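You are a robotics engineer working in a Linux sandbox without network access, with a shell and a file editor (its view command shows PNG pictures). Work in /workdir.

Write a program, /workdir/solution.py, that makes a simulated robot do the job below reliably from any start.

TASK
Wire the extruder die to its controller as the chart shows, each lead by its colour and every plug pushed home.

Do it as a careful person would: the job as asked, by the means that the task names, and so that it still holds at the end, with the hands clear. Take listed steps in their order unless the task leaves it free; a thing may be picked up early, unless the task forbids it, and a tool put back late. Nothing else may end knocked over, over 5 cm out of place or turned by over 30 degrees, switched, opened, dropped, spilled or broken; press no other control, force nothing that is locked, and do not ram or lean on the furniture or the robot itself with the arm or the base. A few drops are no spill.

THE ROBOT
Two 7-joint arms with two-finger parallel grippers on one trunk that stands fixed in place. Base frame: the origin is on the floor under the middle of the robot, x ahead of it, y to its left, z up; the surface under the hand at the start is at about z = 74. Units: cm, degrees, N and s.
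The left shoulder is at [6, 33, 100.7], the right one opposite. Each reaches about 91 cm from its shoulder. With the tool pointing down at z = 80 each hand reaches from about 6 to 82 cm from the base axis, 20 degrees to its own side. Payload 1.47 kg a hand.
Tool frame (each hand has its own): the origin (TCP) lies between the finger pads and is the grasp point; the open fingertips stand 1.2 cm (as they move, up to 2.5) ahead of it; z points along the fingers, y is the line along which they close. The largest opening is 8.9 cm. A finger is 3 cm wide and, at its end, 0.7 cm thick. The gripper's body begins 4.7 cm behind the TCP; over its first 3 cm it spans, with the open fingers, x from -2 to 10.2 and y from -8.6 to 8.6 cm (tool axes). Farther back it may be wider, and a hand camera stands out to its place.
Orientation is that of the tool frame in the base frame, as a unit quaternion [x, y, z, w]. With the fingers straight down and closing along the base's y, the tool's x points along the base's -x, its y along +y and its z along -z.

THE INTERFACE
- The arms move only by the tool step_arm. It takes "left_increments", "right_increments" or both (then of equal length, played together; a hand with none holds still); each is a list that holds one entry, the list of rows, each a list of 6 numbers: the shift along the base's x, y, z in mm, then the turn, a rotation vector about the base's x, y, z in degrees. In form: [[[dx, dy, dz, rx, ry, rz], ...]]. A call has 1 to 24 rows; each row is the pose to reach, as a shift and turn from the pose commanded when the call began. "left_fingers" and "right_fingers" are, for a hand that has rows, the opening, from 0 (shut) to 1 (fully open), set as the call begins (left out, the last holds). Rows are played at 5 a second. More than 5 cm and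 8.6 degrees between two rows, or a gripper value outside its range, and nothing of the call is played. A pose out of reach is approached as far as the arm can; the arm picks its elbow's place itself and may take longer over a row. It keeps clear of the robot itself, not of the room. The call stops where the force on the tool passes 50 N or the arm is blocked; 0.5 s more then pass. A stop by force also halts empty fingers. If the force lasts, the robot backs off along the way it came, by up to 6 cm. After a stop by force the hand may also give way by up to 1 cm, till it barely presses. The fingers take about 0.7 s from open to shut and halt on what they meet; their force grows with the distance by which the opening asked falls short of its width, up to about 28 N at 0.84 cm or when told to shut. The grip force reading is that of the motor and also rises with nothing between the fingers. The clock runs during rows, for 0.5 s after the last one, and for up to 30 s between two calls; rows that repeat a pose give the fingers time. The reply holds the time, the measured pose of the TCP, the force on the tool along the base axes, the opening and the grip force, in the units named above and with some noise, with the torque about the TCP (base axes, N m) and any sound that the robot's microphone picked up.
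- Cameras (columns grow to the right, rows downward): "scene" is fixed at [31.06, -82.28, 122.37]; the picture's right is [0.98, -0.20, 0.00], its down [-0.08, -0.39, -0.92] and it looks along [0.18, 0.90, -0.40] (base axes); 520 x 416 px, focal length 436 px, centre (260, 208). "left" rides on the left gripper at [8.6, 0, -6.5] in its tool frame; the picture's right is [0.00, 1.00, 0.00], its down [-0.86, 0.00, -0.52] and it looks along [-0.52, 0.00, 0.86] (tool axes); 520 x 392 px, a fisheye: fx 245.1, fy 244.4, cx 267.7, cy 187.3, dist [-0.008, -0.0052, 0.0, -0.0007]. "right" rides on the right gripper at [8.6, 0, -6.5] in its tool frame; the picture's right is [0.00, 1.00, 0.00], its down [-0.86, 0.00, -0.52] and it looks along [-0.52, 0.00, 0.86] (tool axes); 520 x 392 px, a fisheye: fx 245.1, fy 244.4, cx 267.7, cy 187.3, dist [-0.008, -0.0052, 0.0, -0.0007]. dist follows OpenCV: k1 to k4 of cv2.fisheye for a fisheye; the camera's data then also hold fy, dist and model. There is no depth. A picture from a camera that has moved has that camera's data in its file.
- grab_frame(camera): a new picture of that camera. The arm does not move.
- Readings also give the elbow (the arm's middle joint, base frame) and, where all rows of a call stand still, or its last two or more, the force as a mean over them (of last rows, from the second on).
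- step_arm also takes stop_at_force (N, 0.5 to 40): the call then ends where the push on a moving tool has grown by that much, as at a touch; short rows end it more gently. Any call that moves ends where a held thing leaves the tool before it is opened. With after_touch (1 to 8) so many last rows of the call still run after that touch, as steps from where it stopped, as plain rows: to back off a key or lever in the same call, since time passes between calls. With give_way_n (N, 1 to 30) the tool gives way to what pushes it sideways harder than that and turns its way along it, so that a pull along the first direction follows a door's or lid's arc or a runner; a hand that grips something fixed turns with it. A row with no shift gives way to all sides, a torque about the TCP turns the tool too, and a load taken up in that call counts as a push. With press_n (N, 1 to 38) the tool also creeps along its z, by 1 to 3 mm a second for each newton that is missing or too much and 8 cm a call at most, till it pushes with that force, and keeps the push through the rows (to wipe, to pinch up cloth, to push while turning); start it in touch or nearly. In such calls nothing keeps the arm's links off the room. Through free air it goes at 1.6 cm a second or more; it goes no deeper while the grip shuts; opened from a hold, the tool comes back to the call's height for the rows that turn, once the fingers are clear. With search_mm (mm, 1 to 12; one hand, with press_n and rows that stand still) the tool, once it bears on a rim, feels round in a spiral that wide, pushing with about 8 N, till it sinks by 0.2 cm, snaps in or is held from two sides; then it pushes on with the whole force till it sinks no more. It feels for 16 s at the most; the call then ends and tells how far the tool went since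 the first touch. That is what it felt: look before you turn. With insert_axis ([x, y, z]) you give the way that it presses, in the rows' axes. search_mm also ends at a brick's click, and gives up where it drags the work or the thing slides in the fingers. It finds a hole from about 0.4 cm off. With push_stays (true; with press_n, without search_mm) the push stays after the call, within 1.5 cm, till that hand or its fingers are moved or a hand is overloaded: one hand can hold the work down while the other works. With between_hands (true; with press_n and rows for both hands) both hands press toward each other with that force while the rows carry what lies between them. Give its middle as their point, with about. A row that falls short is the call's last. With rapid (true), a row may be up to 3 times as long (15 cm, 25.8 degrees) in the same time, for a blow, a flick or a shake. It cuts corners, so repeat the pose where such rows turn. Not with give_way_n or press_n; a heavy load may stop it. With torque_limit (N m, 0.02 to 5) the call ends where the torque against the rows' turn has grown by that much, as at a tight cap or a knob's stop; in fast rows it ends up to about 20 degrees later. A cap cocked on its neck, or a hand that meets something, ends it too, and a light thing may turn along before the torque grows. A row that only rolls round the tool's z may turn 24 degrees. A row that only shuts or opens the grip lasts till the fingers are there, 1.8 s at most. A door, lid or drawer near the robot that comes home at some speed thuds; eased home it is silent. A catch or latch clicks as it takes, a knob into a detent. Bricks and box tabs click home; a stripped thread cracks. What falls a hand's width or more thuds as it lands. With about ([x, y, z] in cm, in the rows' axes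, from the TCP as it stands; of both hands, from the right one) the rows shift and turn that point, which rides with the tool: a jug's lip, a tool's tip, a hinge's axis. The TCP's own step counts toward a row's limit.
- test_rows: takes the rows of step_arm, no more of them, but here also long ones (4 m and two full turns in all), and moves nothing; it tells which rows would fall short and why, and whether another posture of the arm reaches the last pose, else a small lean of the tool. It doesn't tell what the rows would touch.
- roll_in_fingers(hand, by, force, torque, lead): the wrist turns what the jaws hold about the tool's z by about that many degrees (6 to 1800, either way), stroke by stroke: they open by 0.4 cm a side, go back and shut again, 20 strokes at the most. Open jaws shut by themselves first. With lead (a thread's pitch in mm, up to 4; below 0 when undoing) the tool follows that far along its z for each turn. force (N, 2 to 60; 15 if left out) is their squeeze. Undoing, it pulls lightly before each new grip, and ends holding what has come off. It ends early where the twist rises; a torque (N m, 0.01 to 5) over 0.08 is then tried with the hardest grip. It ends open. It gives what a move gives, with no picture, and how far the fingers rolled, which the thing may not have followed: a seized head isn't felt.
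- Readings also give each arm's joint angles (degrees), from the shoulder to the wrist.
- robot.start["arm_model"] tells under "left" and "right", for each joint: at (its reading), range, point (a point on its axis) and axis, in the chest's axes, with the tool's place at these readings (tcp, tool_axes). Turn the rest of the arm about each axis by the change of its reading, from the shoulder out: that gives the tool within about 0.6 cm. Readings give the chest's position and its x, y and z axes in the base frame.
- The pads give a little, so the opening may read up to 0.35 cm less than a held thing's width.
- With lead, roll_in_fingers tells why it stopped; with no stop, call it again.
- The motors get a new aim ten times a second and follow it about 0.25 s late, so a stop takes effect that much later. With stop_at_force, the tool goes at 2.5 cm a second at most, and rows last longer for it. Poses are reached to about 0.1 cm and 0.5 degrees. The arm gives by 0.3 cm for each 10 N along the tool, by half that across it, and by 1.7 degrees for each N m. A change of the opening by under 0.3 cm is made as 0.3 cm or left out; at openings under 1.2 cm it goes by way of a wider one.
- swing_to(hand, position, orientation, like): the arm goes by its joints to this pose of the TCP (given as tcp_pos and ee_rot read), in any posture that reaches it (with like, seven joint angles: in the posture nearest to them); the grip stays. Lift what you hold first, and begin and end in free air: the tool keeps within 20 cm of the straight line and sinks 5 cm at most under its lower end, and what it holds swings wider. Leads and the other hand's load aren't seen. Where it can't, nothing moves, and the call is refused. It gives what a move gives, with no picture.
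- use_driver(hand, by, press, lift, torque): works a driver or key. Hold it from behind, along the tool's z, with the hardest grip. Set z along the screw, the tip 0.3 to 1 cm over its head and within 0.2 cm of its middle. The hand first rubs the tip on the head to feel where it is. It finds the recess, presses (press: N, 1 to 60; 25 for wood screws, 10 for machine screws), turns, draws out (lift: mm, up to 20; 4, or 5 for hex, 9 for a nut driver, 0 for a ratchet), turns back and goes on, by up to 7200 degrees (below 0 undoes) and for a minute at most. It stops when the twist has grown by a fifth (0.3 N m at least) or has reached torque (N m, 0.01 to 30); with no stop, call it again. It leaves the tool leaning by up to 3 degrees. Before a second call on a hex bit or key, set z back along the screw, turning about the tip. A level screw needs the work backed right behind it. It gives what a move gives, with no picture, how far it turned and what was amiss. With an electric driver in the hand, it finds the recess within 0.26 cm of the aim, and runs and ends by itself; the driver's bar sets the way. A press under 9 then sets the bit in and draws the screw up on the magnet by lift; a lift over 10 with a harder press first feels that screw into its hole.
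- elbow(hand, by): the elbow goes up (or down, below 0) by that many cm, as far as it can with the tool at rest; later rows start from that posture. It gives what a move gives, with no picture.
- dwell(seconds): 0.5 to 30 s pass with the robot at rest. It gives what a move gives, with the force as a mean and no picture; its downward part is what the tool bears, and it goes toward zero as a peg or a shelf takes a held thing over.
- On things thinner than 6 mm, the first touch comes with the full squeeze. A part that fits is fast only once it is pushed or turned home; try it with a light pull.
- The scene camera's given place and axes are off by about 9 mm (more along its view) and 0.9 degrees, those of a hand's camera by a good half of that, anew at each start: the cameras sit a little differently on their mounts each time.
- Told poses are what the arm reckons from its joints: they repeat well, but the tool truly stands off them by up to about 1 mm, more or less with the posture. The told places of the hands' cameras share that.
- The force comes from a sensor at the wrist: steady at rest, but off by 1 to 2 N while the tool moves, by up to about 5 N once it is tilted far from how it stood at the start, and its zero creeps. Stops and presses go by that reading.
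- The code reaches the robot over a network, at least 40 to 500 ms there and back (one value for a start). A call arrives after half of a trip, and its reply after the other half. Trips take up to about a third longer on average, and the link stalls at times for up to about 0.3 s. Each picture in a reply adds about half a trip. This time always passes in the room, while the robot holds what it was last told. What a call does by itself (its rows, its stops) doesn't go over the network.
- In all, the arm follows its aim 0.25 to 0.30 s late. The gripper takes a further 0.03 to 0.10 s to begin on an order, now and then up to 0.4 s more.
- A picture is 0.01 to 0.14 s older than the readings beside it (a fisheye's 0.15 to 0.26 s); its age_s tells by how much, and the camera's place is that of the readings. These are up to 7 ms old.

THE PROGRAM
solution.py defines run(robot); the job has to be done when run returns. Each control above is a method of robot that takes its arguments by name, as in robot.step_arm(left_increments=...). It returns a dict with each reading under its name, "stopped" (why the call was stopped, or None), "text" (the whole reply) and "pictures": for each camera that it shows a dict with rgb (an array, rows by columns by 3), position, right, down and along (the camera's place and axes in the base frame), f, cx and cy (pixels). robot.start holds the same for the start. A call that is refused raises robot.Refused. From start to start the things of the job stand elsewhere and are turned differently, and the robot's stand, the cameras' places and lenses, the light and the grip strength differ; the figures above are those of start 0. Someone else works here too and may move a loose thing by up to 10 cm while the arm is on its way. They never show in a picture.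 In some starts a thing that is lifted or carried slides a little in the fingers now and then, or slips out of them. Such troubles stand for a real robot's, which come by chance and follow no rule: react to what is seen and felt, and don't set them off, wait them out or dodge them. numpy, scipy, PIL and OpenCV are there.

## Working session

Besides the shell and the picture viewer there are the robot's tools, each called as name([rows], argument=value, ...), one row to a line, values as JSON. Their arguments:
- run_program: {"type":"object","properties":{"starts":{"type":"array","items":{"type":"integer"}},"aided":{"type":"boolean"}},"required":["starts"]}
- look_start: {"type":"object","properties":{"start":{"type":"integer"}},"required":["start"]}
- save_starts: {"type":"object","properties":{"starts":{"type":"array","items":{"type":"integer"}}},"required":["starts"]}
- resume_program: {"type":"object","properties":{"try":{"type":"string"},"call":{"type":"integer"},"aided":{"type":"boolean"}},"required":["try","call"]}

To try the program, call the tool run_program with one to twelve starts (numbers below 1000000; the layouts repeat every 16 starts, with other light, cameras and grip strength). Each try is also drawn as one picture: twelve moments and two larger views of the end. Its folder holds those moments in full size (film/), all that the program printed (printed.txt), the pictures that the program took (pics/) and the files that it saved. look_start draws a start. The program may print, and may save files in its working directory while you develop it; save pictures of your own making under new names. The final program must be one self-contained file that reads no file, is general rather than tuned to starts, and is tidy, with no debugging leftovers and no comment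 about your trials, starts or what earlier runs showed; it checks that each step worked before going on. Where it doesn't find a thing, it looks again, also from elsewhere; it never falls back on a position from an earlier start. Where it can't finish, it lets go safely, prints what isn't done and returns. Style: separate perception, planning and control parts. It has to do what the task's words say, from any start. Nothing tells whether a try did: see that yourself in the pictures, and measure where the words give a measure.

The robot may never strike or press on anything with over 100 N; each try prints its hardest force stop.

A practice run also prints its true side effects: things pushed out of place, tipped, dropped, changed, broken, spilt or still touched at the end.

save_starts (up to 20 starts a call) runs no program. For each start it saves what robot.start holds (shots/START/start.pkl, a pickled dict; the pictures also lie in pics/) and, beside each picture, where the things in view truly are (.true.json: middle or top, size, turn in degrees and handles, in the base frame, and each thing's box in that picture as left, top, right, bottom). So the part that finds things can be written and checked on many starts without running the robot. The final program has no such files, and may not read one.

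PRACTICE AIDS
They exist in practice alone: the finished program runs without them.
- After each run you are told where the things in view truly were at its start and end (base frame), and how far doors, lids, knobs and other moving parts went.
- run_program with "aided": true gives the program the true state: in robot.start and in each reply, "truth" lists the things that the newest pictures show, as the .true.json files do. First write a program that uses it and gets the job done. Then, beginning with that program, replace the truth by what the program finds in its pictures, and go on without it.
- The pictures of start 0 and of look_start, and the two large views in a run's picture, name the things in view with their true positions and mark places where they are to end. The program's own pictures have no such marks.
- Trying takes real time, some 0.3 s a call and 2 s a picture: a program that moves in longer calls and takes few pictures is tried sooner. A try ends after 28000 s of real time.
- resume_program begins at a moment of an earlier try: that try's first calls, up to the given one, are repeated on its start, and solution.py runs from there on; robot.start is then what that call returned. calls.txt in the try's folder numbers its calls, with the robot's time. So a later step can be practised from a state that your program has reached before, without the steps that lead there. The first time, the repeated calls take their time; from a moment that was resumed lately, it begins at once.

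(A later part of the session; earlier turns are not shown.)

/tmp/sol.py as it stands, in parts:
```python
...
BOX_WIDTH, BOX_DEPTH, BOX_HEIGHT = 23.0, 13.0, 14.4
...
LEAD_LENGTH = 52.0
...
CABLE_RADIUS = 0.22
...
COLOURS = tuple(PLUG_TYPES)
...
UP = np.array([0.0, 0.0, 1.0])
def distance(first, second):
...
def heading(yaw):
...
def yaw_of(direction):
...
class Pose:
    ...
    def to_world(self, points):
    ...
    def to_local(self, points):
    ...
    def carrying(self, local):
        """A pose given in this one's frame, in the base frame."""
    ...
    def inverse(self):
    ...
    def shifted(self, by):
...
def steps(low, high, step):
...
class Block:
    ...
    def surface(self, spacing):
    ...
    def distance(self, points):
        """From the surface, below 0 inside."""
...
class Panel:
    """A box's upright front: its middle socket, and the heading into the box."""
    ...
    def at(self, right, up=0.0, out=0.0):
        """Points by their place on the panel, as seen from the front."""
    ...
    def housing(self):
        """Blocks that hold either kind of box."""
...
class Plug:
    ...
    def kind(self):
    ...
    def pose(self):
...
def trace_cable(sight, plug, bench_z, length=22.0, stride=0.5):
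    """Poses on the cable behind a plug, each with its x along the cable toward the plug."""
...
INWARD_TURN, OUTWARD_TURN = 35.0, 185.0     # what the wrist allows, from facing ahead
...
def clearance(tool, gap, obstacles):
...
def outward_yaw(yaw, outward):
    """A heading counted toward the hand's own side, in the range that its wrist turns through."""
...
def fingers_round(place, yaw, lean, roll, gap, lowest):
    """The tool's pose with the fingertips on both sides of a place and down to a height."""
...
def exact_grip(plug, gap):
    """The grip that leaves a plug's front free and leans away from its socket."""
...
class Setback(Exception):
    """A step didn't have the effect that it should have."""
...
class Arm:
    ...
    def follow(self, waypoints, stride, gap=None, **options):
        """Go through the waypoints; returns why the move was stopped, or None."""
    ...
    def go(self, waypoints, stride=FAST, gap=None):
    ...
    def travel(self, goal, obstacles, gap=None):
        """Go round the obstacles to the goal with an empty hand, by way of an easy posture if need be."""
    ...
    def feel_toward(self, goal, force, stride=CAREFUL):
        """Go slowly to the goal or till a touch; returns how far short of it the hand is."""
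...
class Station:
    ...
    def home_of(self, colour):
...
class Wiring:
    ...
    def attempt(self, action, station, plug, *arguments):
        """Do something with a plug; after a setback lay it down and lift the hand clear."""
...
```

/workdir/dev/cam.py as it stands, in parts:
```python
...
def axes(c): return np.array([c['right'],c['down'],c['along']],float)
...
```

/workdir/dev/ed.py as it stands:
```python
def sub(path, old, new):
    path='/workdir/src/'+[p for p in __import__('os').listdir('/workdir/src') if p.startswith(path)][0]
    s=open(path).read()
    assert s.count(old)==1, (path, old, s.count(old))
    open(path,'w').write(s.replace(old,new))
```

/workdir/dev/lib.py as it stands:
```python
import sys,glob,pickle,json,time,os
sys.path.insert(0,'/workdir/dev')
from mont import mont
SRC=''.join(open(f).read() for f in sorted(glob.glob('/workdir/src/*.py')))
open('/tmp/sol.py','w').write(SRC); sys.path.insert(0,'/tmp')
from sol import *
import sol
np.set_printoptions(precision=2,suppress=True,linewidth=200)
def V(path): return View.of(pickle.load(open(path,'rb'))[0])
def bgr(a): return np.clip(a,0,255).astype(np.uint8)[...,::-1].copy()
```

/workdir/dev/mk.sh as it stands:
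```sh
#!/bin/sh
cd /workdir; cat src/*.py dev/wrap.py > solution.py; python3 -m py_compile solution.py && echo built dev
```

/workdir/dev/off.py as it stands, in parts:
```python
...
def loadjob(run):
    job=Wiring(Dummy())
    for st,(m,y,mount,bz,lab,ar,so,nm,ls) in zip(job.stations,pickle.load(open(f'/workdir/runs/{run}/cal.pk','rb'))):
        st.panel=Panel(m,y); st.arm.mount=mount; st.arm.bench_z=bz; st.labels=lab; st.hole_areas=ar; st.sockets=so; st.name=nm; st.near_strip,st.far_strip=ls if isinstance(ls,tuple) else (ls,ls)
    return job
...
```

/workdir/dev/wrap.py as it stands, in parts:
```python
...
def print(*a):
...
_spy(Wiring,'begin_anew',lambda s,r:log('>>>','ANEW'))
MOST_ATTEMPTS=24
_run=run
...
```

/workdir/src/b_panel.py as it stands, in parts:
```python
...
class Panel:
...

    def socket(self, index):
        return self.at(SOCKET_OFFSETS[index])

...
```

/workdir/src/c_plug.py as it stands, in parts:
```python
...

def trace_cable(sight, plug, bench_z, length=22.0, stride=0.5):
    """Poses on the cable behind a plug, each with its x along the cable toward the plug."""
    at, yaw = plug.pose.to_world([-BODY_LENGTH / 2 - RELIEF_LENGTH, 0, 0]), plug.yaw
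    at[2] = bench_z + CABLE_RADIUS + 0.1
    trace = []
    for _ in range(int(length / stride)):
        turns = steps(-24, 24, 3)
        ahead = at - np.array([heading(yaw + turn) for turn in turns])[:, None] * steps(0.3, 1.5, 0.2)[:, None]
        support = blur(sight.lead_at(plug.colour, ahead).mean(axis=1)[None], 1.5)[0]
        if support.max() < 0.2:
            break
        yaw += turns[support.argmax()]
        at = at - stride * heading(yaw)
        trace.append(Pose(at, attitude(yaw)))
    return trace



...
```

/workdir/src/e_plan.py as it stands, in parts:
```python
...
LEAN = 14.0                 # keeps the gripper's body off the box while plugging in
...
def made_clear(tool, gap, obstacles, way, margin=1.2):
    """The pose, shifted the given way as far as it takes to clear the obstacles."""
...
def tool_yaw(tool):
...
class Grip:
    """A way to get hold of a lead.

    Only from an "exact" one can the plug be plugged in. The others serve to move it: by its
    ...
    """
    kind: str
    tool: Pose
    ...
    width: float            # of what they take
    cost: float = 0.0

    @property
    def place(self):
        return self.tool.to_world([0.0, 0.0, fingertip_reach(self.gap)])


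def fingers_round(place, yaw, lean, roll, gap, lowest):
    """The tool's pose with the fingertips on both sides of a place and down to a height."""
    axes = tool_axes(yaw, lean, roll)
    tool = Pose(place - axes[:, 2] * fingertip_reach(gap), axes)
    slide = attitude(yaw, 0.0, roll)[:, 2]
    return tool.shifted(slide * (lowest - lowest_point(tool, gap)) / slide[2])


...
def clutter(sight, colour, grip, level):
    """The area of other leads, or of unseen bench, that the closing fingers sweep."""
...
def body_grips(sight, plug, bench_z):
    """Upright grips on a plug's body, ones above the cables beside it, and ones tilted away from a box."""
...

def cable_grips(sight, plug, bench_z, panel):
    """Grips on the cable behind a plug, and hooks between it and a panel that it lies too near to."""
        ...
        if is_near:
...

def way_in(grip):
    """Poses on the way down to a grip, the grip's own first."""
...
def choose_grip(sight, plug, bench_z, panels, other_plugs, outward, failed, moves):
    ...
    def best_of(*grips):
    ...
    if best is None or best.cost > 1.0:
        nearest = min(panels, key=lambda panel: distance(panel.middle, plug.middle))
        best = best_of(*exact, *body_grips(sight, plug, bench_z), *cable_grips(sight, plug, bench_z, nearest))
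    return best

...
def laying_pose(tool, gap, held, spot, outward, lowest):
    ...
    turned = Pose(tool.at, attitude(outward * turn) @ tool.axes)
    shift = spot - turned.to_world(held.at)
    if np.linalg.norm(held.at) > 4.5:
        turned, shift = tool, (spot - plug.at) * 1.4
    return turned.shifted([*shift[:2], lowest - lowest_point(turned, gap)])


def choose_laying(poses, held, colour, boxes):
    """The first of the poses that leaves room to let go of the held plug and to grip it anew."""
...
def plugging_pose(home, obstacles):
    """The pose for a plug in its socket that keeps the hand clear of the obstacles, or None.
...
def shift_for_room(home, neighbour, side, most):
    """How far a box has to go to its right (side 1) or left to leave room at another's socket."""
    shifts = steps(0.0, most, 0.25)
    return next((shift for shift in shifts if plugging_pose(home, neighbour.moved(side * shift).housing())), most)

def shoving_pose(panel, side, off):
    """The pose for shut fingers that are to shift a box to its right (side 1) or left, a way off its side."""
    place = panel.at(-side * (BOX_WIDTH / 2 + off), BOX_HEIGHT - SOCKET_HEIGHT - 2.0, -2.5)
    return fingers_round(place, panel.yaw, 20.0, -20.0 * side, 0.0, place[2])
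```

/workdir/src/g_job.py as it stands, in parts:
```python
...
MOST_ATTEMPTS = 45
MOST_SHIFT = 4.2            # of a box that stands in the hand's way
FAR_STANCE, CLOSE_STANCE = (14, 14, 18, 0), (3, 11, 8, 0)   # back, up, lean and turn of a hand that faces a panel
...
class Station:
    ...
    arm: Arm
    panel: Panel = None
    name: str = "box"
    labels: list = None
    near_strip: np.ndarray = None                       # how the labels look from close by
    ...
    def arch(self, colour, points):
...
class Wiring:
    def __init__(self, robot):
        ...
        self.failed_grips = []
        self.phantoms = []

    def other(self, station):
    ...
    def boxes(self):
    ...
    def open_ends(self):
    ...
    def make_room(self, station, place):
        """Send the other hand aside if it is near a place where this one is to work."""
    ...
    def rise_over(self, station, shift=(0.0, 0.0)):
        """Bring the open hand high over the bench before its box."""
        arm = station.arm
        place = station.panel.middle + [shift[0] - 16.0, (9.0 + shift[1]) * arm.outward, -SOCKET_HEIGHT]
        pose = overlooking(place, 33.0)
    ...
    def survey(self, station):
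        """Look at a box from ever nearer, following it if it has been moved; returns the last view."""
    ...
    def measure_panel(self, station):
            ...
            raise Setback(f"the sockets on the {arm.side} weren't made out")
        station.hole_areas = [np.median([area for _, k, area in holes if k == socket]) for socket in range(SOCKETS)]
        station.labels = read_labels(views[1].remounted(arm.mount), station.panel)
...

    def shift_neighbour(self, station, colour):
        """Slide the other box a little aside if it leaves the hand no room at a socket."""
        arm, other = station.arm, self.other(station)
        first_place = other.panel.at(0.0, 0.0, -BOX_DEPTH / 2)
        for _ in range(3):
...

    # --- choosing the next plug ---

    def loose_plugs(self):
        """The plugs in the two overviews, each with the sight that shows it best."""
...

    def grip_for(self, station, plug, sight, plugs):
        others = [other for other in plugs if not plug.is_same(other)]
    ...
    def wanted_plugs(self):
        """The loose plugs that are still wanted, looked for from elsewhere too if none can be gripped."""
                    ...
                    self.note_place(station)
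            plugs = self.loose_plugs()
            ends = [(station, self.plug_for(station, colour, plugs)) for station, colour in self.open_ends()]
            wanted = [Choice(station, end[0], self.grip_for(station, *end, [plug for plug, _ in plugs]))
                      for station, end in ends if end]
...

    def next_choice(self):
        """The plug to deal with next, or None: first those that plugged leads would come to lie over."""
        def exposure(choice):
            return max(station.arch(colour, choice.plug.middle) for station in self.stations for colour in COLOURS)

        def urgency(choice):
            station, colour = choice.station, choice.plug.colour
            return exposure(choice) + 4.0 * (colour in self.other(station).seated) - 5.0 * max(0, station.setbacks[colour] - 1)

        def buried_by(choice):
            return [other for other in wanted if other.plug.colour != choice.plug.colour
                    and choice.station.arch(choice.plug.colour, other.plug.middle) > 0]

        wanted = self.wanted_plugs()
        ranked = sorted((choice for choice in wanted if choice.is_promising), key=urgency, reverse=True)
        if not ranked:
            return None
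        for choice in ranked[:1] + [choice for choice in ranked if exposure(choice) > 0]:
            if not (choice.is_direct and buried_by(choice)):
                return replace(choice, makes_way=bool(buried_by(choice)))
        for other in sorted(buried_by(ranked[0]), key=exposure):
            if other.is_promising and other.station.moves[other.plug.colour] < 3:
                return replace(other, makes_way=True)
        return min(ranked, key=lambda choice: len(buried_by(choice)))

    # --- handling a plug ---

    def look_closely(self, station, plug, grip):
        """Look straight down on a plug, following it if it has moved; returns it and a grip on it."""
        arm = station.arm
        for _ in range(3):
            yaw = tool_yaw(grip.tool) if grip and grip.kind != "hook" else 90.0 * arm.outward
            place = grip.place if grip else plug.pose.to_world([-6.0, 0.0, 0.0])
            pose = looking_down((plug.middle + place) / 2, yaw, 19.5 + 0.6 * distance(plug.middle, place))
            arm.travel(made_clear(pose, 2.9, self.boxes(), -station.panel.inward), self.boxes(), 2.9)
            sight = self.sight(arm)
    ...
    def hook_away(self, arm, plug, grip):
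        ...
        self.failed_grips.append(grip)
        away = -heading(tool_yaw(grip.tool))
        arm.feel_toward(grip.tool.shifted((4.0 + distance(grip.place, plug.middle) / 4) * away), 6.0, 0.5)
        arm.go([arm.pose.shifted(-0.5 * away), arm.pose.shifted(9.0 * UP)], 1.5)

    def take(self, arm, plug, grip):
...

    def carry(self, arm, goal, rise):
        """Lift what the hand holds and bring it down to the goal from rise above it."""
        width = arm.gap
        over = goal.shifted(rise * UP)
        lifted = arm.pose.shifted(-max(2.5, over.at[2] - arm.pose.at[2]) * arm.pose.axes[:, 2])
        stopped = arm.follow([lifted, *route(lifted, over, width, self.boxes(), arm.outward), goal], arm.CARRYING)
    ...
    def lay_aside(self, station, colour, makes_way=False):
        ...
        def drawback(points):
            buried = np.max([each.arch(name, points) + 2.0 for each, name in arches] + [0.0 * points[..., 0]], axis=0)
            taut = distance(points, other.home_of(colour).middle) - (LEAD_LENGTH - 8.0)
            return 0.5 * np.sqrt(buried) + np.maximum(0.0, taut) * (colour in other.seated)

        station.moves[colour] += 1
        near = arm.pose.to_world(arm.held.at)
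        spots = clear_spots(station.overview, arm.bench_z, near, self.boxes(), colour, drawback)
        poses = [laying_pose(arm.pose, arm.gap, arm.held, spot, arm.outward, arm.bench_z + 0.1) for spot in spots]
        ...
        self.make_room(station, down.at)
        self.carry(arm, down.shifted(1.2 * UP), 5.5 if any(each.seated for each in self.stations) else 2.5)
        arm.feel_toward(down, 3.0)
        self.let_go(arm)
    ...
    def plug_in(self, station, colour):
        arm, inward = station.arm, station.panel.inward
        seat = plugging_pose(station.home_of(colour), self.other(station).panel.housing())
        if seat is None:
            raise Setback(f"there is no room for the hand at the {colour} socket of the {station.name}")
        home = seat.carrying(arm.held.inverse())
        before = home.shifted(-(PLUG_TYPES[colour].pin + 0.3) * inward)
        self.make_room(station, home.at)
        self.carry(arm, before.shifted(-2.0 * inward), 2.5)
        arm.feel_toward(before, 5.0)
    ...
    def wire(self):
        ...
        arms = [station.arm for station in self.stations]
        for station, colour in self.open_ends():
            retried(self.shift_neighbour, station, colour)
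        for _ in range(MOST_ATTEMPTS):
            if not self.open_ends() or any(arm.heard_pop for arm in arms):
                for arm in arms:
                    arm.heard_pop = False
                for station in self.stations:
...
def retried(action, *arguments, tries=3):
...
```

```bash
cd /workdir/dev && cat > t_shove2.py <<'EOT'
from off import *
job=loadjob('017_start101'); L,R=job.stations
print(L.panel,R.panel)
home=L.home_of('blue')
print('corner in die socket frame', home.pose.to_local(R.panel.at(-11.5)), home.pose.to_local(R.panel.at(-11.5,0,-13)))
in_plug = home.pose.inverse().carrying(exact_grip(home, home.kind.width).tool)
def clr(panel,lean=None):
    way = np.array([[0.0, 0.0, 0.0], [0.0, 0.0, 2.5], [-1.6, 0.0, 0.0], [-3.4, 0.0, 0.0]]) @ home.pose.axes.T
    t=home.pose.carrying(in_plug)
    if lean is not None:
        t=fingers_round(home.middle-0.5*heading(home.yaw),home.yaw,lean,0,1.6,home.middle[2]-0.48)
    return [round(clearance(t.shifted(by),2.2,panel.housing()[:1]),2) for by in way],[round(clearance(t.shifted(by),2.2,panel.housing()[1:]),2) for by in way]
for lean in (None,14,22,30): print(lean,clr(R.panel,lean))
for right,out,turn in [(3,0,0),(4,0,0),(3,0,3),(3,0,6),(3,0,10),(3,0,-6),(3,-2,0),(2,-3,0),(0,-4,0),(0,-4,-10),(0,-4,-20),(1,-3,-20),(2,-2,-20),(2,0,-25),(2,0,25)]:
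    c=R.panel.at(0,0,-6.5); c2=c+right*heading(R.panel.yaw-90)-out*R.panel.inward
    p=Panel(c2-6.5*heading(R.panel.yaw+turn),R.panel.yaw+turn)
    print((right,out,turn),clr(p),'gap to die',min(b.distance(p.housing()[0].surface(0.5)).min() for b in L.panel.housing()).round(2))
EOT
python3 t_shove2.py
```

```text
Panel(middle=array([61.95, 12.16, 78.91]), yaw=np.float64(21.872091449946602)) Panel(middle=array([ 60.66, -11.58,  78.89]), yaw=np.float64(-1.80203290264604))
corner in die socket frame [-4.03 -3.02 -0.02] [ 7.88 -8.24 -0.02]
None ([np.float64(-2.24), np.float64(-1.31), np.float64(-2.37), np.float64(-1.53)], [np.float64(-1.71), np.float64(-1.71), np.float64(-0.98), np.float64(0.25)])
14 ([np.float64(-2.24), np.float64(-1.31), np.float64(-2.37), np.float64(-1.53)], [np.float64(-1.71), np.float64(-1.71), np.float64(-0.98), np.float64(0.25)])
22 ([np.float64(-2.23), np.float64(-1.29), np.float64(-2.29), np.float64(-0.66)], [np.float64(-1.55), np.float64(-1.55), np.float64(-0.11), np.float64(1.54)])
30 ([np.float64(-2.25), np.float64(-1.34), np.float64(-1.42), np.float64(-0.05)], [np.float64(-0.68), np.float64(-0.68), np.float64(0.5), np.float64(1.98)])
(3, 0, 0) ([np.float64(-0.2), np.float64(0.03), np.float64(-0.29), np.float64(-0.3)], [np.float64(0.41), np.float64(0.41), np.float64(0.42), np.float64(0.69)]) gap to die 4.74
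(4, 0, 0) ([np.float64(0.8), np.float64(1.01), np.float64(0.45), np.float64(0.46)], [np.float64(1.33), np.float64(1.33), np.float64(1.33), np.float64(1.34)]) gap to die 5.74
(3, 0, 3) ([np.float64(0.08), np.float64(0.27), np.float64(-0.29), np.float64(-0.26)], [np.float64(0.39), np.float64(0.39), np.float64(0.41), np.float64(0.4)]) gap to die 4.8
(3, 0, 6) ([np.float64(0.34), np.float64(0.5), np.float64(-0.15), np.float64(-0.19)], [np.float64(0.42), np.float64(0.42), np.float64(0.41), np.float64(0.41)]) gap to die 4.79
(3, 0, 10) ([np.float64(0.63), np.float64(0.76), np.float64(0.25), np.float64(0.01)], [np.float64(0.63), np.float64(0.63), np.float64(0.48), np.float64(0.49)]) gap to die 4.73
(3, 0, -6) ([np.float64(-0.31), np.float64(-0.25), np.float64(-0.38), np.float64(-0.33)], [np.float64(0.56), np.float64(0.56), np.float64(0.55), np.float64(1.83)]) gap to die 4.51
(3, -2, 0) ([np.float64(0.35), np.float64(0.44), np.float64(0.33), np.float64(0.5)], [np.float64(1.22), np.float64(1.22), np.float64(1.35), np.float64(2.68)]) gap to die 4.75
(2, -3, 0) ([np.float64(-0.05), np.float64(-0.04), np.float64(-0.12), np.float64(1.47)], [np.float64(0.76), np.float64(0.76), np.float64(2.0), np.float64(3.28)]) gap to die 3.75
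(0, -4, 0) ([np.float64(-0.64), np.float64(-0.16), np.float64(0.82), np.float64(2.47)], [np.float64(1.13), np.float64(1.13), np.float64(2.6), np.float64(4.25)]) gap to die 1.75
(0, -4, -10) ([np.float64(1.01), np.float64(1.01), np.float64(2.34), np.float64(3.84)], [np.float64(3.02), np.float64(3.02), np.float64(4.35), np.float64(5.85)]) gap to die 1.1
(0, -4, -20) ([np.float64(2.43), np.float64(2.43), np.float64(3.59), np.float64(4.89)], [np.float64(4.63), np.float64(4.63), np.float64(5.79), np.float64(7.09)]) gap to die 1.46
(1, -3, -20) ([np.float64(1.84), np.float64(1.84), np.float64(2.99), np.float64(4.3)], [np.float64(4.04), np.float64(4.04), np.float64(5.19), np.float64(6.5)]) gap to die 1.98
(2, -2, -20) ([np.float64(1.24), np.float64(1.24), np.float64(2.4), np.float64(3.7)], [np.float64(3.44), np.float64(3.44), np.float64(4.6), np.float64(5.9)]) gap to die 2.49
(2, 0, -25) ([np.float64(0.27), np.float64(0.27), np.float64(1.32), np.float64(2.51)], [np.float64(2.47), np.float64(2.47), np.float64(3.52), np.float64(4.71)]) gap to die 2.1
(2, 0, 25) ([np.float64(0.18), np.float64(0.18), np.float64(0.22), np.float64(0.26)], [np.float64(0.18), np.float64(0.18), np.float64(0.22), np.float64(0.26)]) gap to die 2.85
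```

View /workdir/shots/5/pics/000_scene.png

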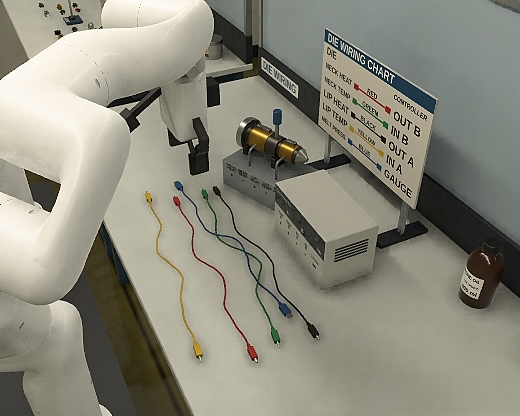

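```bash
cd /workdir && sh dev/sum.sh 017_start108 017_start101 | sed 's/ [0-9]*:swing//g; s/Not done[^>]*//g' | cut -c1-200 | head -70; ls runs/017_start108/*.png | tr '\n' ' ' | sed 's#runs/017_start108/##g' | cut -c1-600; python3 dev/mont.py /tmp/m.png 2 1.3 runs/017_start108/v063l.png shots/12/pics/000_scene.png
```

```text
## 017_start108
7:swing
61 d bla 51,35 y93 WAY <63 there is no room to grip the black plug.>
66 d bla 51,35 y93 WAY <68 there is no room to grip the black plug.>
71 d gre 47,34 y77 WAY body(c1.67 r0) lay41,44
83 c red 39,1 y-94 WAY body(c1.76 r0) lay36,-11
96 c blu 42,-6 y-95 WAY body(c1.65 r-10) lay42,-12
109 d blu 45,39 y82 WAY cable(c2.45 r0) lay47,47
121 c blu 42,-5 y-90 WAY body(c2.52 r0) lay44,-8
134 c gre 40,-8 y-97 OK 
149 d gre 41,44 y91 WAY body(c1.72 r0) lay33,37
161 c blu 44,-8 y-87 OK 
176 d blu 45,40 y75 cable(c3.54 r0) lay36,34
188 d blu 35,35 y93 body(c2.88 r-10) lay38,36
200 d blu 38,36 y101 OK 
218 c yel 28,-17 y-88 OK 
234 d yel 25,37 y78 OK 
251 d red 43,38 y62 OK 
265 c bla 52,-17 y-88 body(c1.22 r10) lay48,-19
278 d bla 51,32 y90 <280 there is no room to grip the black plug.>
283 d bla 51,32 y90 <285 there is no room to grip the black plug.>
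288 d bla 51,32 y90 <290 there is no room to grip the black plug.>
293 d bla 51,32 y90 <295 there is no room to grip the black plug.>
298 c bla 48,-20 y-88 OK 
318 c red 35,-6 y-81 OK 
336 d gre 33,40 y93 OK  <348 >
END real 1294 s, clock 767, calls 348, pics 91
## 017_start101
7:swing <62 the left hand was stopped on its way: it fell short.> TRACK0.99,0.42,-3.04,3.1
95 c blu 51,-24 y-88 (nosink) OK 0.37,-0.24,0.02
109 d blu 47,22 y91 <114 there is no room for the hand at the blue socket of the die.> lay47,18
127 d blu 48,18 y90 <132 there is no room for the hand at the blue socket of the die.> lay47,18
146 d blu 48,18 y89 <151 there is no room for the hand at the blue socket of the die.> lay48,18
165 d bla 55,20 y89 hook(c2.45 r0)
175 d bla 52,19 y74 cable(c3.28 r0) lay46,26
187 d bla 52,20 y22 hook(c3.64 r0) <191 something is under the fingers at the black plug.>
196 d bla 52,20 y20 body(c3.02 r-16) lay47,25
208 d red 44,21 y80 WAY body(c1.65 r0) lay42,27
221 d gre 51,22 y81 body(c1.12 r0) lay52,14
233 d gre 52,14 y74 OK 
247 d bla 47,26 y45 OK  <260 Trying NOTINPLACE die>
270 c yel 31,-26 y-99 OK 0.29,-0.18,0.01
285 c bla 51,-22 y-84 WAY cable(c2.45 r0) lay51,-32
298 d blu 48,6 y91 body(c4.80 r0) lay36,2 306:heard: pop <306 the plug slipped out of the fingers.> [bla None] [gre -0.04] TRACK0.98,0.35,-0.15,1.0 TRACK0.96,0.16,-0.26,1.2 [blu -0.0] [yel -0.05]
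322 d bla 49,6 y7 body(c2.68 r0) <327 something is under the fingers at the black plug.>
333 d bla 49,6 y7 body(c2.73 r-10) <338 something is under the fingers at the black plug.>
344 d bla 50,6 y7 body(c2.85 r-10) lay45,17
358 d yel 38,24 y91 OK 
375 d blu 45,5 y97 body(c4.21 r0) <380 something is under the fingers at the blue plug.>
387 d bla 48,16 y42 OK 
403 d blu 45,5 y99 body(c4.29 r0) lay35,5
417 c bla 50,-28 y-54 body(c2.18 r10) <421 something is under the fingers at the black plug.>
426 c bla 51,-28 y-47 OK  <442 > <442 > <442 > <442 >
END real 1441 s, clock 837, calls 442, pics 110
film.png v003l.png v005r.png v008l.png v016l.png v018l.png v020l.png v022l.png v024l.png v026l.png v028l.png v031r.png v039r.png v041r.png v043r.png v045r.png v047r.png v049r.png v052r.png v055r.png v058l.png v061r.png v063l.png v065l.png v066r.png v068l.png v070l.png v071r.png v073l.png v082l.png v083r.png v085r.png v093l.png v096r.png v098r.png v106l.png v109r.png v111l.png v120l.png v121r.png v123r.png v131l.png v134r.png v136r.png v146l.png v149r.png v151l.png v160l.png v161r.png v163r.png v173l.png v176r.png v178l.png v187l.png v188r.png v190l.png v199l.png v200r.png v202l.png v215l.png v
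```

View /tmp/m.png

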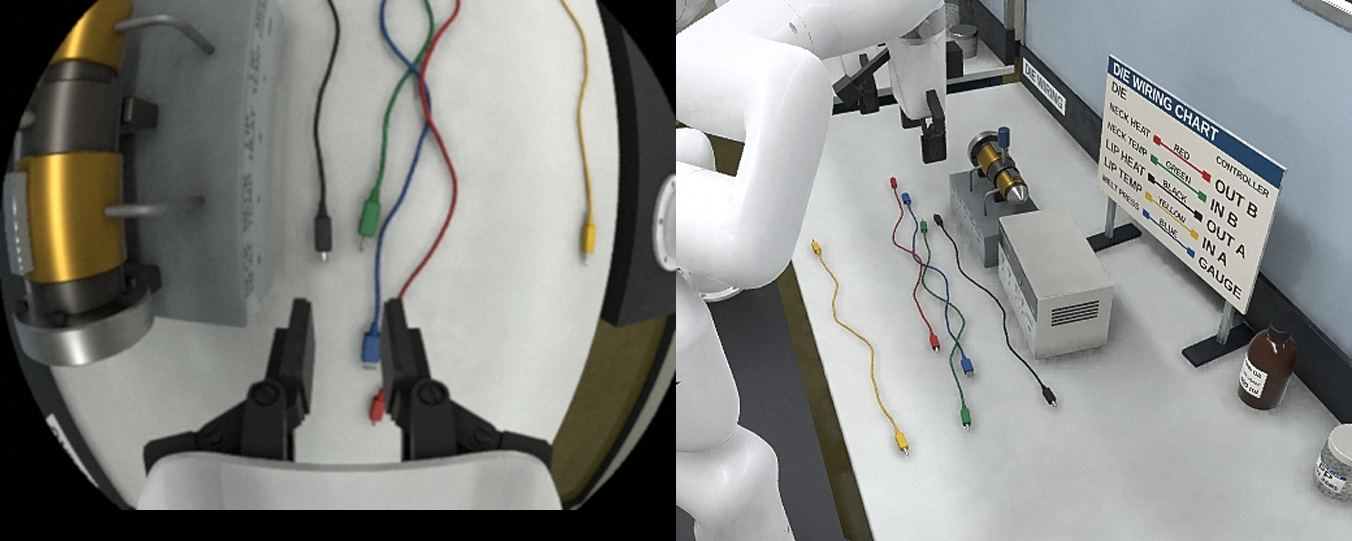

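```bash
cd /workdir/dev && cat > /tmp/e1.py <<'EOT'
from ed import sub
# --- hooks
sub('e','''    cost: float = 0.0

    @property
    def place(self):''','''    cost: float = 0.0
    away: np.ndarray = None     # the way that a hook draws the cable

    @property
    def place(self):''')
s=open('/workdir/src/e_plan.py').read()
a=s.index('def cable_grips('); b=s.index('def way_in(')
s=s[:a]+'''def cable_grips(sight, plug, bench_z, trace):
    for on_cable, turn in itertools.product(trace, (0, 180)):
        back = distance(on_cable.at, plug.middle)
        if back > 4.0:
            tool = fingers_round(on_cable.at, yaw_of(on_cable.axes[:, 0]) + turn, 0.0, 0.0, 1.8, bench_z)
            grip = Grip("cable", tool, 1.8, 2 * CABLE_RADIUS)
            yield replace(grip, cost=2.0 + back / 10 + clutter(sight, plug.colour, grip, bench_z + 0.3))


def hooks(sight, plug, bench_z, trace, panel):
    """Shut fingers between a panel and a cable that runs along it: upright, or slanting in from the front."""
    postures = ((1.9, 0, LEAN, 0), (1.45, 90, 0, -36), (1.45, -90, 0, 36))
    for on_cable, (behind, turn, lean, roll) in itertools.product(trace, postures):
        if abs(on_cable.axes[:, 0] @ panel.inward) < 0.6:
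            place = on_cable.at + behind * panel.inward
            grip = Grip("hook", fingers_round(place, panel.yaw + turn, lean, roll, 0.0, bench_z + 0.05), 0.0, 0.0)
            effort = 2.0 + distance(on_cable.at, plug.middle) / 10 + abs(roll) / 120
            yield replace(grip, cost=effort + clutter(sight, plug.colour, grip, bench_z + 0.3), away=-panel.inward)


'''+s[b:]
open('/workdir/src/e_plan.py','w').write(s)
sub('e','''        nearest = min(panels, key=lambda panel: distance(panel.middle, plug.middle))
        best = best_of(*exact, *body_grips(sight, plug, bench_z), *cable_grips(sight, plug, bench_z, nearest))
''','''        trace = trace_cable(sight, plug, bench_z)[1::2]
        grips = [*exact, *body_grips(sight, plug, bench_z), *cable_grips(sight, plug, bench_z, trace)]
        for panel in panels:
            if panel.housing()[0].distance(plug.middle) < 6.0:
                grips += hooks(sight, plug, bench_z, trace, panel)
        best = best_of(*grips)
''')
sub('c','length=22.0','length=30.0')
sub('g','''        away = -heading(tool_yaw(grip.tool))
        arm.feel_toward(grip.tool.shifted((4.0 + distance(grip.place, plug.middle) / 4) * away), 6.0, 0.5)
        arm.go([arm.pose.shifted(-0.5 * away), arm.pose.shifted(9.0 * UP)], 1.5)
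''','''        arm.feel_toward(grip.tool.shifted((4.5 + distance(grip.place, plug.middle) / 4) * grip.away), 6.0, 0.5)
        arm.go([arm.pose.shifted(-0.5 * grip.away), arm.pose.shifted(9.0 * UP)], 1.5)
''')
# --- shove
s=open('/workdir/src/g_job.py').read()
a=s.index('    def shift_neighbour('); b=s.index('    # --- choosing the next plug')
s=s[:a]+'''    def shove(self, station, shift):
        """Slide the other box away from this one with the shut fingers."""
        arm, other = station.arm, self.other(station)
        beside, through = (shoving_pose(other.panel, arm.outward, off) for off in (1.3, -shift))
        self.make_room(station, through.at)
        arm.travel(beside.shifted(4.0 * UP), self.boxes(), 0.0)
        if arm.feel_toward(beside, 4.0) < 0.3:
            for force in (35.0, 10.0):      # the second push makes up for what the arm gave in the first
                arm.feel_toward(through, force)
            arm.follow([beside], 1.5)
        arm.go([beside, beside.shifted(4.0 * UP)], 1.5)
        self.rise_over(station)
        self.survey(other)

    def free_socket(self, station, colour):
        """Slide the other box a little aside if it leaves the hand no room at a socket."""
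        home, other = station.home_of(colour), self.other(station)
        for _ in range(4):
            if plugging_pose(home, other.panel.housing()):
                return
            most = MOST_SHIFT - distance(other.panel.box_middle, other.first_place)
            if most > 0.2:
                self.shove(station, shift_for_room(home, other.panel, station.arm.outward, most))
        raise Setback(f"there is no room for the hand at the {colour} socket of the {station.name}")

'''+s[b:]
open('/workdir/src/g_job.py','w').write(s)
sub('b','''    def socket(self, index):''','''    @property
    def box_middle(self):
        return self.at(0.0, 0.0, -BOX_DEPTH / 2)

    def socket(self, index):''')
sub('g','''    panel: Panel = None
''','''    panel: Panel = None
    first_place: np.ndarray = None                      # of the box's middle
''')
sub('g','''        station.hole_areas = [''','''        station.first_place = station.panel.box_middle
        station.hole_areas = [''')
sub('g','MOST_SHIFT = 4.2 ','MOST_SHIFT = 4.3 ')
sub('g','''        for station, colour in self.open_ends():
            retried(self.shift_neighbour, station, colour)
        for _ in range(MOST_ATTEMPTS):
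''','''        for _ in range(MOST_ATTEMPTS):
            for station, colour in self.open_ends():
                retried(self.free_socket, station, colour)
''')
sub('e','''    """The pose for shut fingers that are to shift a box to its right (side 1) or left, a way off its side."""
    place = panel.at(-side * (BOX_WIDTH / 2 + off), ''','''    """The pose for shut fingers that are to shift a box to its right (side 1) or left, a way short of touching it."""
    place = panel.at(-side * (BOX_WIDTH / 2 + 0.75 + off), ''')
sub('e','''    shifts = steps(0.0, most, 0.25)
''','''    shifts = np.arange(0.3, most, 0.25)
''')
sub('g','''        seat = plugging_pose(station.home_of(colour), self.other(station).panel.housing())
        if seat is None:
            raise Setback(f"there is no room for the hand at the {colour} socket of the {station.name}")
''','''        seat = plugging_pose(station.home_of(colour), self.other(station).panel.housing())
''')
# --- carrying by the cable, far end
sub('e','''    shift = spot - turned.to_world(held.at)
    if np.linalg.norm(held.at) > 4.5:
        turned, shift = tool, (spot - plug.at) * 1.4
    return''','''    shift = spot - turned.to_world(held.at)
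    return''')
sub('e','''def choose_laying(''','''def landing_way(down, held, rise):
    """From where to come down to a pose: the farther a held plug can droop, the higher and the more backward."""
    ahead = (down.to_world(held.at) - down.at) * [1, 1, 0]
    drooping = ahead * max(0.0, 1 - 3.0 / (np.linalg.norm(ahead) + 1e-6))
    return 0.5 * drooping + max(rise, 2.5 + 0.8 * np.linalg.norm(drooping)) * UP


def choose_laying(''')
sub('g','''    def carry(self, arm, goal, rise):
        """Lift what the hand holds and bring it down to the goal from rise above it."""
        width = arm.gap
        over = goal.shifted(rise * UP)
''','''    def carry(self, arm, goal, approach):
        """Lift what the hand holds and bring it down to the goal from a way off it."""
        width = arm.gap
        over = made_clear(goal.shifted(approach), width, self.boxes(), -heading(0.0), 0.3)
''')
sub('g','''            taut = distance(points, other.home_of(colour).middle) - (LEAD_LENGTH - 8.0)
            return 0.5 * np.sqrt(buried) + np.maximum(0.0, taut) * (colour in other.seated)

        station.moves[colour] += 1
        near = arm.pose.to_world(arm.held.at)
''','''            return 0.5 * np.sqrt(buried) + self.strain(station, colour, near, points)

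        station.moves[colour] += 1
        near = arm.pose.to_world(arm.held.at)
''')
sub('g','''        arm, other = station.arm, self.other(station)
        arches = [''','''        arm = station.arm
        arches = [''')
sub('g','''        self.carry(arm, down.shifted(1.2 * UP), 5.5 if any(each.seated for each in self.stations) else 2.5)
''','''        rise = 5.5 if any(each.seated for each in self.stations) else 2.5
        self.carry(arm, down.shifted(1.2 * UP), landing_way(down, arm.held, rise))
''')
sub('g','before.shifted(-2.0 * inward), 2.5)','before.shifted(-2.0 * inward), 2.5 * UP)')
sub('g','''    def grip_for(self''','''    def strain(self, station, colour, place, points):
        """How much it would pull on a lead's other end to take the one at a place to each of the points."""
        other = self.other(station)
        if colour in other.seated:
            return np.maximum(0.0, distance(points, other.home_of(colour).middle) - (LEAD_LENGTH - 8.0))
        ends = [plug.middle for plug in self.loose if plug.colour == colour and distance(plug.middle, place) > 15.0]
        return 0.25 * np.maximum(0.0, distance(points, ends[0]) - (LEAD_LENGTH - 3.0)) if ends else 0.0

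    def grip_for(self''')
sub('g','''        self.phantoms = []
''','''        self.loose = []             # the plugs last seen on the bench
        self.phantoms = []          # what looked like plugs from afar only
''')
sub('g','''            plugs = self.loose_plugs()
''','''            plugs = self.loose_plugs()
            self.loose = [plug for plug, _ in plugs]
''')
sub('g','''self.grip_for(station, *end, [plug for plug, _ in plugs]))''','''self.grip_for(station, *end, self.loose))''')
# --- order
sub('g','''    @property
    def is_direct(self):
        return self.grip is not None and self.grip.kind == "exact"
''','''    @property
    def is_direct(self):
        return self.grip is not None and self.grip.kind == "exact"

    @property
    def is_awkward(self):
        return self.grip is None or self.grip.cost >= 2.0

    @property
    def moves(self):
        return self.station.moves[self.plug.colour]
''')
s=open('/workdir/src/g_job.py').read()
a=s.index('    def next_choice('); b=s.index('    # --- handling a plug')
s=s[:a]+'''    def next_choice(self):
        """The plug to deal with next, or None: first those that plugged leads would come to lie over."""
        def exposure(choice):
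            return max(station.arch(colour, choice.plug.middle) for station in self.stations for colour in COLOURS)

        def urgency(choice):
            station, colour = choice.station, choice.plug.colour
            return (exposure(choice) + 4.0 * (colour in self.other(station).seated)
                    - 2.0 * self.strain(station, colour, choice.plug.middle, station.home_of(colour).middle)
                    - 5.0 * max(0, station.setbacks[colour] - 1))

        def buried_by(choice):
            return [other for other in wanted if other.plug.colour != choice.plug.colour
                    and choice.station.arch(choice.plug.colour, other.plug.middle) > 0]

        def or_its_neighbour(choice):
            """An awkward plug waits while one beside it is easy to take away."""
            for other in ranked if choice.is_awkward else []:
                if distance(other.plug.middle, choice.plug.middle) < 7.0 and not other.is_awkward and other.moves < 2:
                    return replace(other, makes_way=bool(buried_by(other)) or not other.is_direct)
            return choice

        wanted = self.wanted_plugs()
        ranked = sorted((choice for choice in wanted if choice.is_promising), key=urgency, reverse=True)
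        if not ranked:
            return None
        for choice in ranked[:1] + [choice for choice in ranked if exposure(choice) > 0]:
            if not (choice.is_direct and buried_by(choice)):
                return or_its_neighbour(replace(choice, makes_way=bool(buried_by(choice))))
        for other in sorted(buried_by(ranked[0]), key=exposure):
            if other.is_promising and other.moves < 3:
                return or_its_neighbour(replace(other, makes_way=True))
        return min(ranked, key=lambda choice: len(buried_by(choice)))

'''+s[b:]
open('/workdir/src/g_job.py','w').write(s)
EOT
python3 /tmp/e1.py 2>&1 || PYTHONPATH=/workdir/dev python3 /tmp/e1.py
sed -i 's/st.panel=Panel(m,y); st.arm.mount/st.panel=Panel(m,y); st.first_place=st.panel.box_middle; st.arm.mount/' exp.sh off.py
python3 off.py 017_start108 v058l v061r; python3 off.py 017_start101 v092l v095r 2>&1 | tail -13; ls ../runs/017_start101/v09*.png; grep -nE "^ 5[4-9] " ../runs/017_start108/log.txt | cut -c1-100
```

```text
Traceback (most recent call last):
  File "/tmp/e1.py", line 1, in <module>
    from ed import sub
ModuleNotFoundError: No module named 'ed'
die red [45.78 52.   74.63] y81 exact gap2.6 c0.00 y81 roll0 [45.7  51.51 74.51]
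die black [50.61 34.87 74.63] y93 hook gap0.0 c2.65 y88 roll-36 [52.08 31.38 74.5 ]
die green [47.09 33.71 74.63] y77 exact gap2.6 c0.00 y77 roll0 [46.98 33.22 74.51]
die yellow [25.29 35.09 74.63] y93 exact gap2.6 c0.00 y93 roll0 [25.32 34.59 74.51]
die blue [46.62 44.89 74.63] y85 exact gap2.9 c0.00 y85 roll0 [46.57 44.39 74.51]
controller red [38.91  1.28 74.64] y-95 exact gap2.6 c0.00 y-95 roll0 [38.95  1.78 74.52]
controller black [ 52.24 -16.88  74.64] y-88 body gap2.0 c1.22 y-88 roll10 [ 52.28 -16.88  74.38]
controller green [ 38.47 -15.99  74.64] y-102 exact gap2.6 c0.00 y-102 roll0 [ 38.57 -15.5   74.52]
controller yellow [ 27.98 -16.77  74.64] y-88 exact gap2.6 c0.00 y-88 roll0 [ 27.96 -16.27  74.52]
controller blue [42.25 -6.06 74.64] y-95 exact gap2.9 c0.00 y-95 roll0 [42.3  -5.56 74.52]
2.0s
-> die green [47.09 33.71 74.63] y77 exact gap2.6 c0.00 y77 roll0 [46.98 33.22 74.51] True
die red [43.88 20.77 74.61] y87 exact gap2.6 c0.00 y87 roll0 [43.85 20.27 74.49]
die black [54.87 20.39 74.61] y89 hook gap0.0 c2.45 y22 roll0 [56.55 16.65 74.42]
die green [51.53 20.36 74.61] y82 exact gap2.6 c0.00 y82 roll0 [51.46 19.87 74.49]
die yellow [37.88 25.59 74.61] y83 exact gap2.6 c0.00 y83 roll0 [37.82 25.1  74.49]
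die blue [46.71 26.9  74.61] y92 exact gap2.9 c0.00 y92 roll0 [46.73 26.4  74.49]
controller red [ 40.01 -31.02  74.59] y-95 exact gap2.6 c0.00 y-95 roll0 [ 40.05 -30.52  74.48]
controller black [ 53.16 -31.56  74.59] y-92 exact gap2.6 c0.00 y-92 roll0 [ 53.18 -31.06  74.48]
controller green [ 45.85 -29.41  74.59] y-102 exact gap2.6 c0.00 y-102 roll0 [ 45.96 -28.92  74.48]
controller yellow [ 30.9  -25.76  74.59] y-99 exact gap2.6 c0.00 y-99 roll0 [ 30.98 -25.27  74.48]
controller blue [ 50.86 -24.19  74.59] y-88 exact gap2.9 c0.00 y-88 roll0 [ 50.84 -23.69  74.48]
2.2s
-> die green [51.53 20.36 74.61] y82 exact gap2.6 c0.00 y82 roll0 [51.46 19.87 74.49] False
../runs/017_start101/v091r.png
../runs/017_start101/v092l.png
../runs/017_start101/v095r.png
../runs/017_start101/v097r.png
58: 54 t81 r n9 fing=1 [ 52.28   9.33 113.96] y-0 l46.2 F-2,-1,-0 g 8.87 J58,8,-5,94,-44,55,-109
59: 55 PIC v055r
65: 56 t83 r n3  [ 52.32   3.02 113.93] y-0 l46.2 F-2,-1,-0 g 8.87 J54,-2,-7,106,-45,50,-111
66: 57 t84 l n3 fing=1 [ 45.24  37.01 107.02] y-0 l-13.1 F0,-0,0 g 8.87 J90,-37,-70,102,-30,104,-156
67: 58 PIC v058l
68: 59 t88 r n9 fing=1 [ 45.45  -6.57 107.07] y0 l-13.1 F0,0,1 g 8.87 J50,10,-23,88,10,95,-153
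```

```bash
cd /workdir && cat > dev/x_hook.py <<'EOT'
def exp(robot):
    job=loadjob(robot,'017_start108')
    for _ in range(4):
        c=job.next_choice()
        job.attempt(job.deal_with,c.station,c.plug,c.grip,c.makes_way)
    job.next_choice()
EOT
sh dev/exp.sh dev/x_hook.py
```

```text
built exp
```

resume_program(try="017_start108", call=57)

```text
start 108: the program ran to its end; ended at 217 s after 60 calls; force stops 0; side effects: none; picture: runs/018_start108/film.png
truly, at the start (base frame, cm): yellow lead middle [26.5, 9.3, 74.2]; yellow plug middle [25.2, 35.5, 74.6], turned 3.0 degrees; yellow plug middle [27.8, -17.0, 74.6], turned -177.0 degrees; red lead middle [41.7, 26.9, 74.4]; red plug middle [45.7, 52.3, 74.6], turned -9.0 degrees; red plug middle [38.8, 1.3, 74.6], turned 175.0 degrees; blue lead middle [44.2, 19.6, 74.3]; blue plug middle [46.5, 45.1, 74.6], turned -4.0 degrees; blue plug middle [42.2, -6.0, 74.6], turned 175.0 degrees; green lead middle [42.9, 9.0, 74.4]; green plug middle [47.1, 34.2, 74.6], turned -12.0 degrees; green plug middle [38.3, -16.2, 74.6], turned 168.0 degrees; black lead middle [51.3, 9.1, 74.2]; black plug middle [50.6, 35.1, 74.6], turned 2.0 degrees; black plug middle [52.1, -17.0, 74.6], turned -178.0 degrees; heater controller middle [60.9, 1.7, 81.2], turned -96.0 degrees
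truly, at the end (base frame, cm): yellow lead middle [26.5, 9.3, 74.2]; yellow plug middle [25.2, 35.5, 74.6], turned 3.0 degrees; yellow plug middle [27.8, -17.0, 74.6], turned -177.0 degrees; red lead middle [40.1, 23.9, 75.2]; red plug middle [43.5, 47.8, 74.6], turned -26.0 degrees; red plug middle [53.4, 6.5, 78.9], turned -96.0 degrees; blue lead middle [40.3, 19.5, 74.3]; blue plug middle [45.5, 43.0, 74.6], turned -32.0 degrees; blue plug middle [42.2, -5.9, 74.6], turned 177.0 degrees; green lead middle [39.6, 8.9, 74.5]; green plug middle [32.4, 33.4, 74.7], turned 16.0 degrees; green plug middle [38.3, -16.3, 74.6], turned 168.0 degrees; black lead middle [47.4, 5.6, 74.5]; black plug middle [27.8, 18.0, 74.6], turned 82.0 degrees; black plug middle [52.2, -17.0, 74.6], turned 171.0 degrees; heater controller middle [60.9, 1.7, 81.2], turned -96.0 degrees
```

```bash
cd /workdir && sh dev/sum.sh 018_start108; grep -A14 -m1 "CLOSE.*hook" runs/018_start108/log.txt | cut -c1-170; grep -E "loose|CLOSE|LAY" runs/018_start108/log.txt | cut -c1-220; ls runs/018_start108/*.png | sed 's#.*/##' | tr '\n' ' '
```

```text
## 018_start108
3:swing
4 d gre 47,34 y77 WAY body(c1.67 r0) lay32,32
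16 d bla 51,35 y93 WAY hook(c2.65 r-36) 24:swing
27 d bla 45,35 y99 WAY lay29,15 41:swing
42 c red 39,1 y-74 OK  59:swing
60 c blu 42,-6 y-93
END real 216 s, clock 217, calls 60, pics 14
--- CLOSE black [50.65 35.2  74.63] y91 p-0 hook gap0.0 w0.00 c2.65 y88 roll-36 [50.62 31.75 76.46] 
 19 t126 l n10 fing=0 [49.7  31.68 77.67] y88 l-0.0 F0,-0,0 g 0.0 J-3,17,5,160,1,-33,-92
 20 t128 l n7 stop=4 [50.6  31.75 76.49] y88 l-0.4 F0,-0,1 g 0.0 J-3,22,4,158,1,-35,-92
 21 t131 l n12 stop=6 [45.21 31.94 76.5 ] y88 l0.3 F1,0,2 g 0.0 J-2,18,4,167,2,-42,-92
 22 t134 l n9  [45.14 31.97 85.46] y88 l0.3 F0,-0,0 g 0.0 J-2,-11,2,171,-2,-16,-88
 23 t137 l n13  [ 35.98  26.02 100.04] y-0 l14.9 F0,0,0 g 0.0 J38,-49,-18,153,-22,63,-148
 24 swing_to left None [63.3, -42.9, -33.0, 127.4, -22.0, 90.2, -142.6]
 25 t140 l n5 fing=1 [ 45.26  37.18 107.08] y0 l-13.3 F-0,0,0 g 8.87 J80,-23,-71,103,-19,98,-167
 26 PIC v026l
 27 PIC v027r
    loose bla 45,35,99 | bla 52,-17,-89 | blu 42,-6,-93 | blu 46,43,57 | gre 38,-16,-101 | gre 33,33,104 | red 39,1,-74 | red 45,51,62 | yel 28,-17,-87 | yel 25,35,93
=== NEXT ('die', 'black [45.48 35.17 74.63] y99 p0', 'exact gap2.6 w1.30 c0.00 y99 roll0 [45.65 34.08 76.92]', '') MAKEWAY
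 28 t146 l n14 fing=0.33 [44.59 40.68 85.36] y99 l-19.8 F-0,-0,0 g 2.95 J66,-17,-85,140,4,45,-103
 29 PIC v029l
--- CLOSE black [45.45 35.44 74.63] y98 p0 exact gap2.6 w1.30 c0.00 y98 roll0 [45.61 34.35 76.92] 
    loose bla 52,-17,-88 | bla 51,35,93 | blu 42,-6,-95 | blu 47,45,85 | gre 38,-16,-102 | gre 47,34,77 | red 39,1,-95 | red 46,52,81 | yel 28,-17,-88 | yel 25,35,93
--- CLOSE green [47.1  33.96 74.63] y78 p-0 body gap2.4 w1.30 c1.67 y78 roll0 [47.1  33.96 77.04] 
--- LAY 0 to [32.35 32.46 74.24] yaw 78
    loose bla 52,-17,-88 | bla 51,35,93 | blu 42,-6,-93 | blu 46,43,59 | gre 38,-16,-101 | gre 33,33,104 | red 39,1,-74 | red 45,51,62 | yel 28,-17,-88 | yel 25,35,94
--- CLOSE black [50.65 35.2  74.63] y91 p-0 hook gap0.0 w0.00 c2.65 y88 roll-36 [50.62 31.75 76.46] 
    loose bla 45,35,99 | bla 52,-17,-89 | blu 42,-6,-93 | blu 46,43,57 | gre 38,-16,-101 | gre 33,33,104 | red 39,1,-74 | red 45,51,62 | yel 28,-17,-87 | yel 25,35,93
--- CLOSE black [45.45 35.44 74.63] y98 p0 exact gap2.6 w1.30 c0.00 y98 roll0 [45.61 34.35 76.92] 
--- LAY 0 to [28.71 15.44 74.54] yaw 98
    loose bla 52,-17,-99 | bla 27,17,136 | blu 42,-6,-93 | blu 46,43,58 | gre 33,33,104 | gre 38,-16,-102 | red 39,1,-74 | red 45,51,62 | yel 25,35,93 | yel 28,-17,-87
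--- CLOSE red [38.72  1.44 74.63] y-74 p0 exact gap2.6 w1.30 c0.00 y-74 roll0 [38.42  2.5  76.93] 
    loose bla 52,-17,-99 | bla 28,18,171 | blu 42,-6,-93 | blu 46,43,58 | gre 38,-16,-101 | gre 33,33,105 | red 44,48,64 | yel 25,35,93 | yel 28,-17,-87
film.png v001l.png v004r.png v006l.png v015l.png v016r.png v018l.png v026l.png v027r.png v029l.png v039l.png v042r.png v044r.png v057l.png v060r.png 
```

```bash
cd /workdir/dev && python3 - <<'EOT'
from ed import sub
sub('e','''        yaw = outward_yaw(tool_yaw(grip.tool), outward)
        return (-INWARD_TURN <= yaw <= (150.0 if grip.kind == "exact" else OUTWARD_TURN)
''','''        return (-INWARD_TURN <= outward_yaw(tool_yaw(grip.tool), outward) <= OUTWARD_TURN
''')
sub('g','def laying_pose','def laying_pose') if 0 else None
EOT
sed -i 's/^MOST_ATTEMPTS=24/MOST_ATTEMPTS=30/' wrap.py; cd ..; sh dev/mk.sh; mkdir -p bak/src_019 && cp src/*.py bak/src_019/
```

```text
built dev
```

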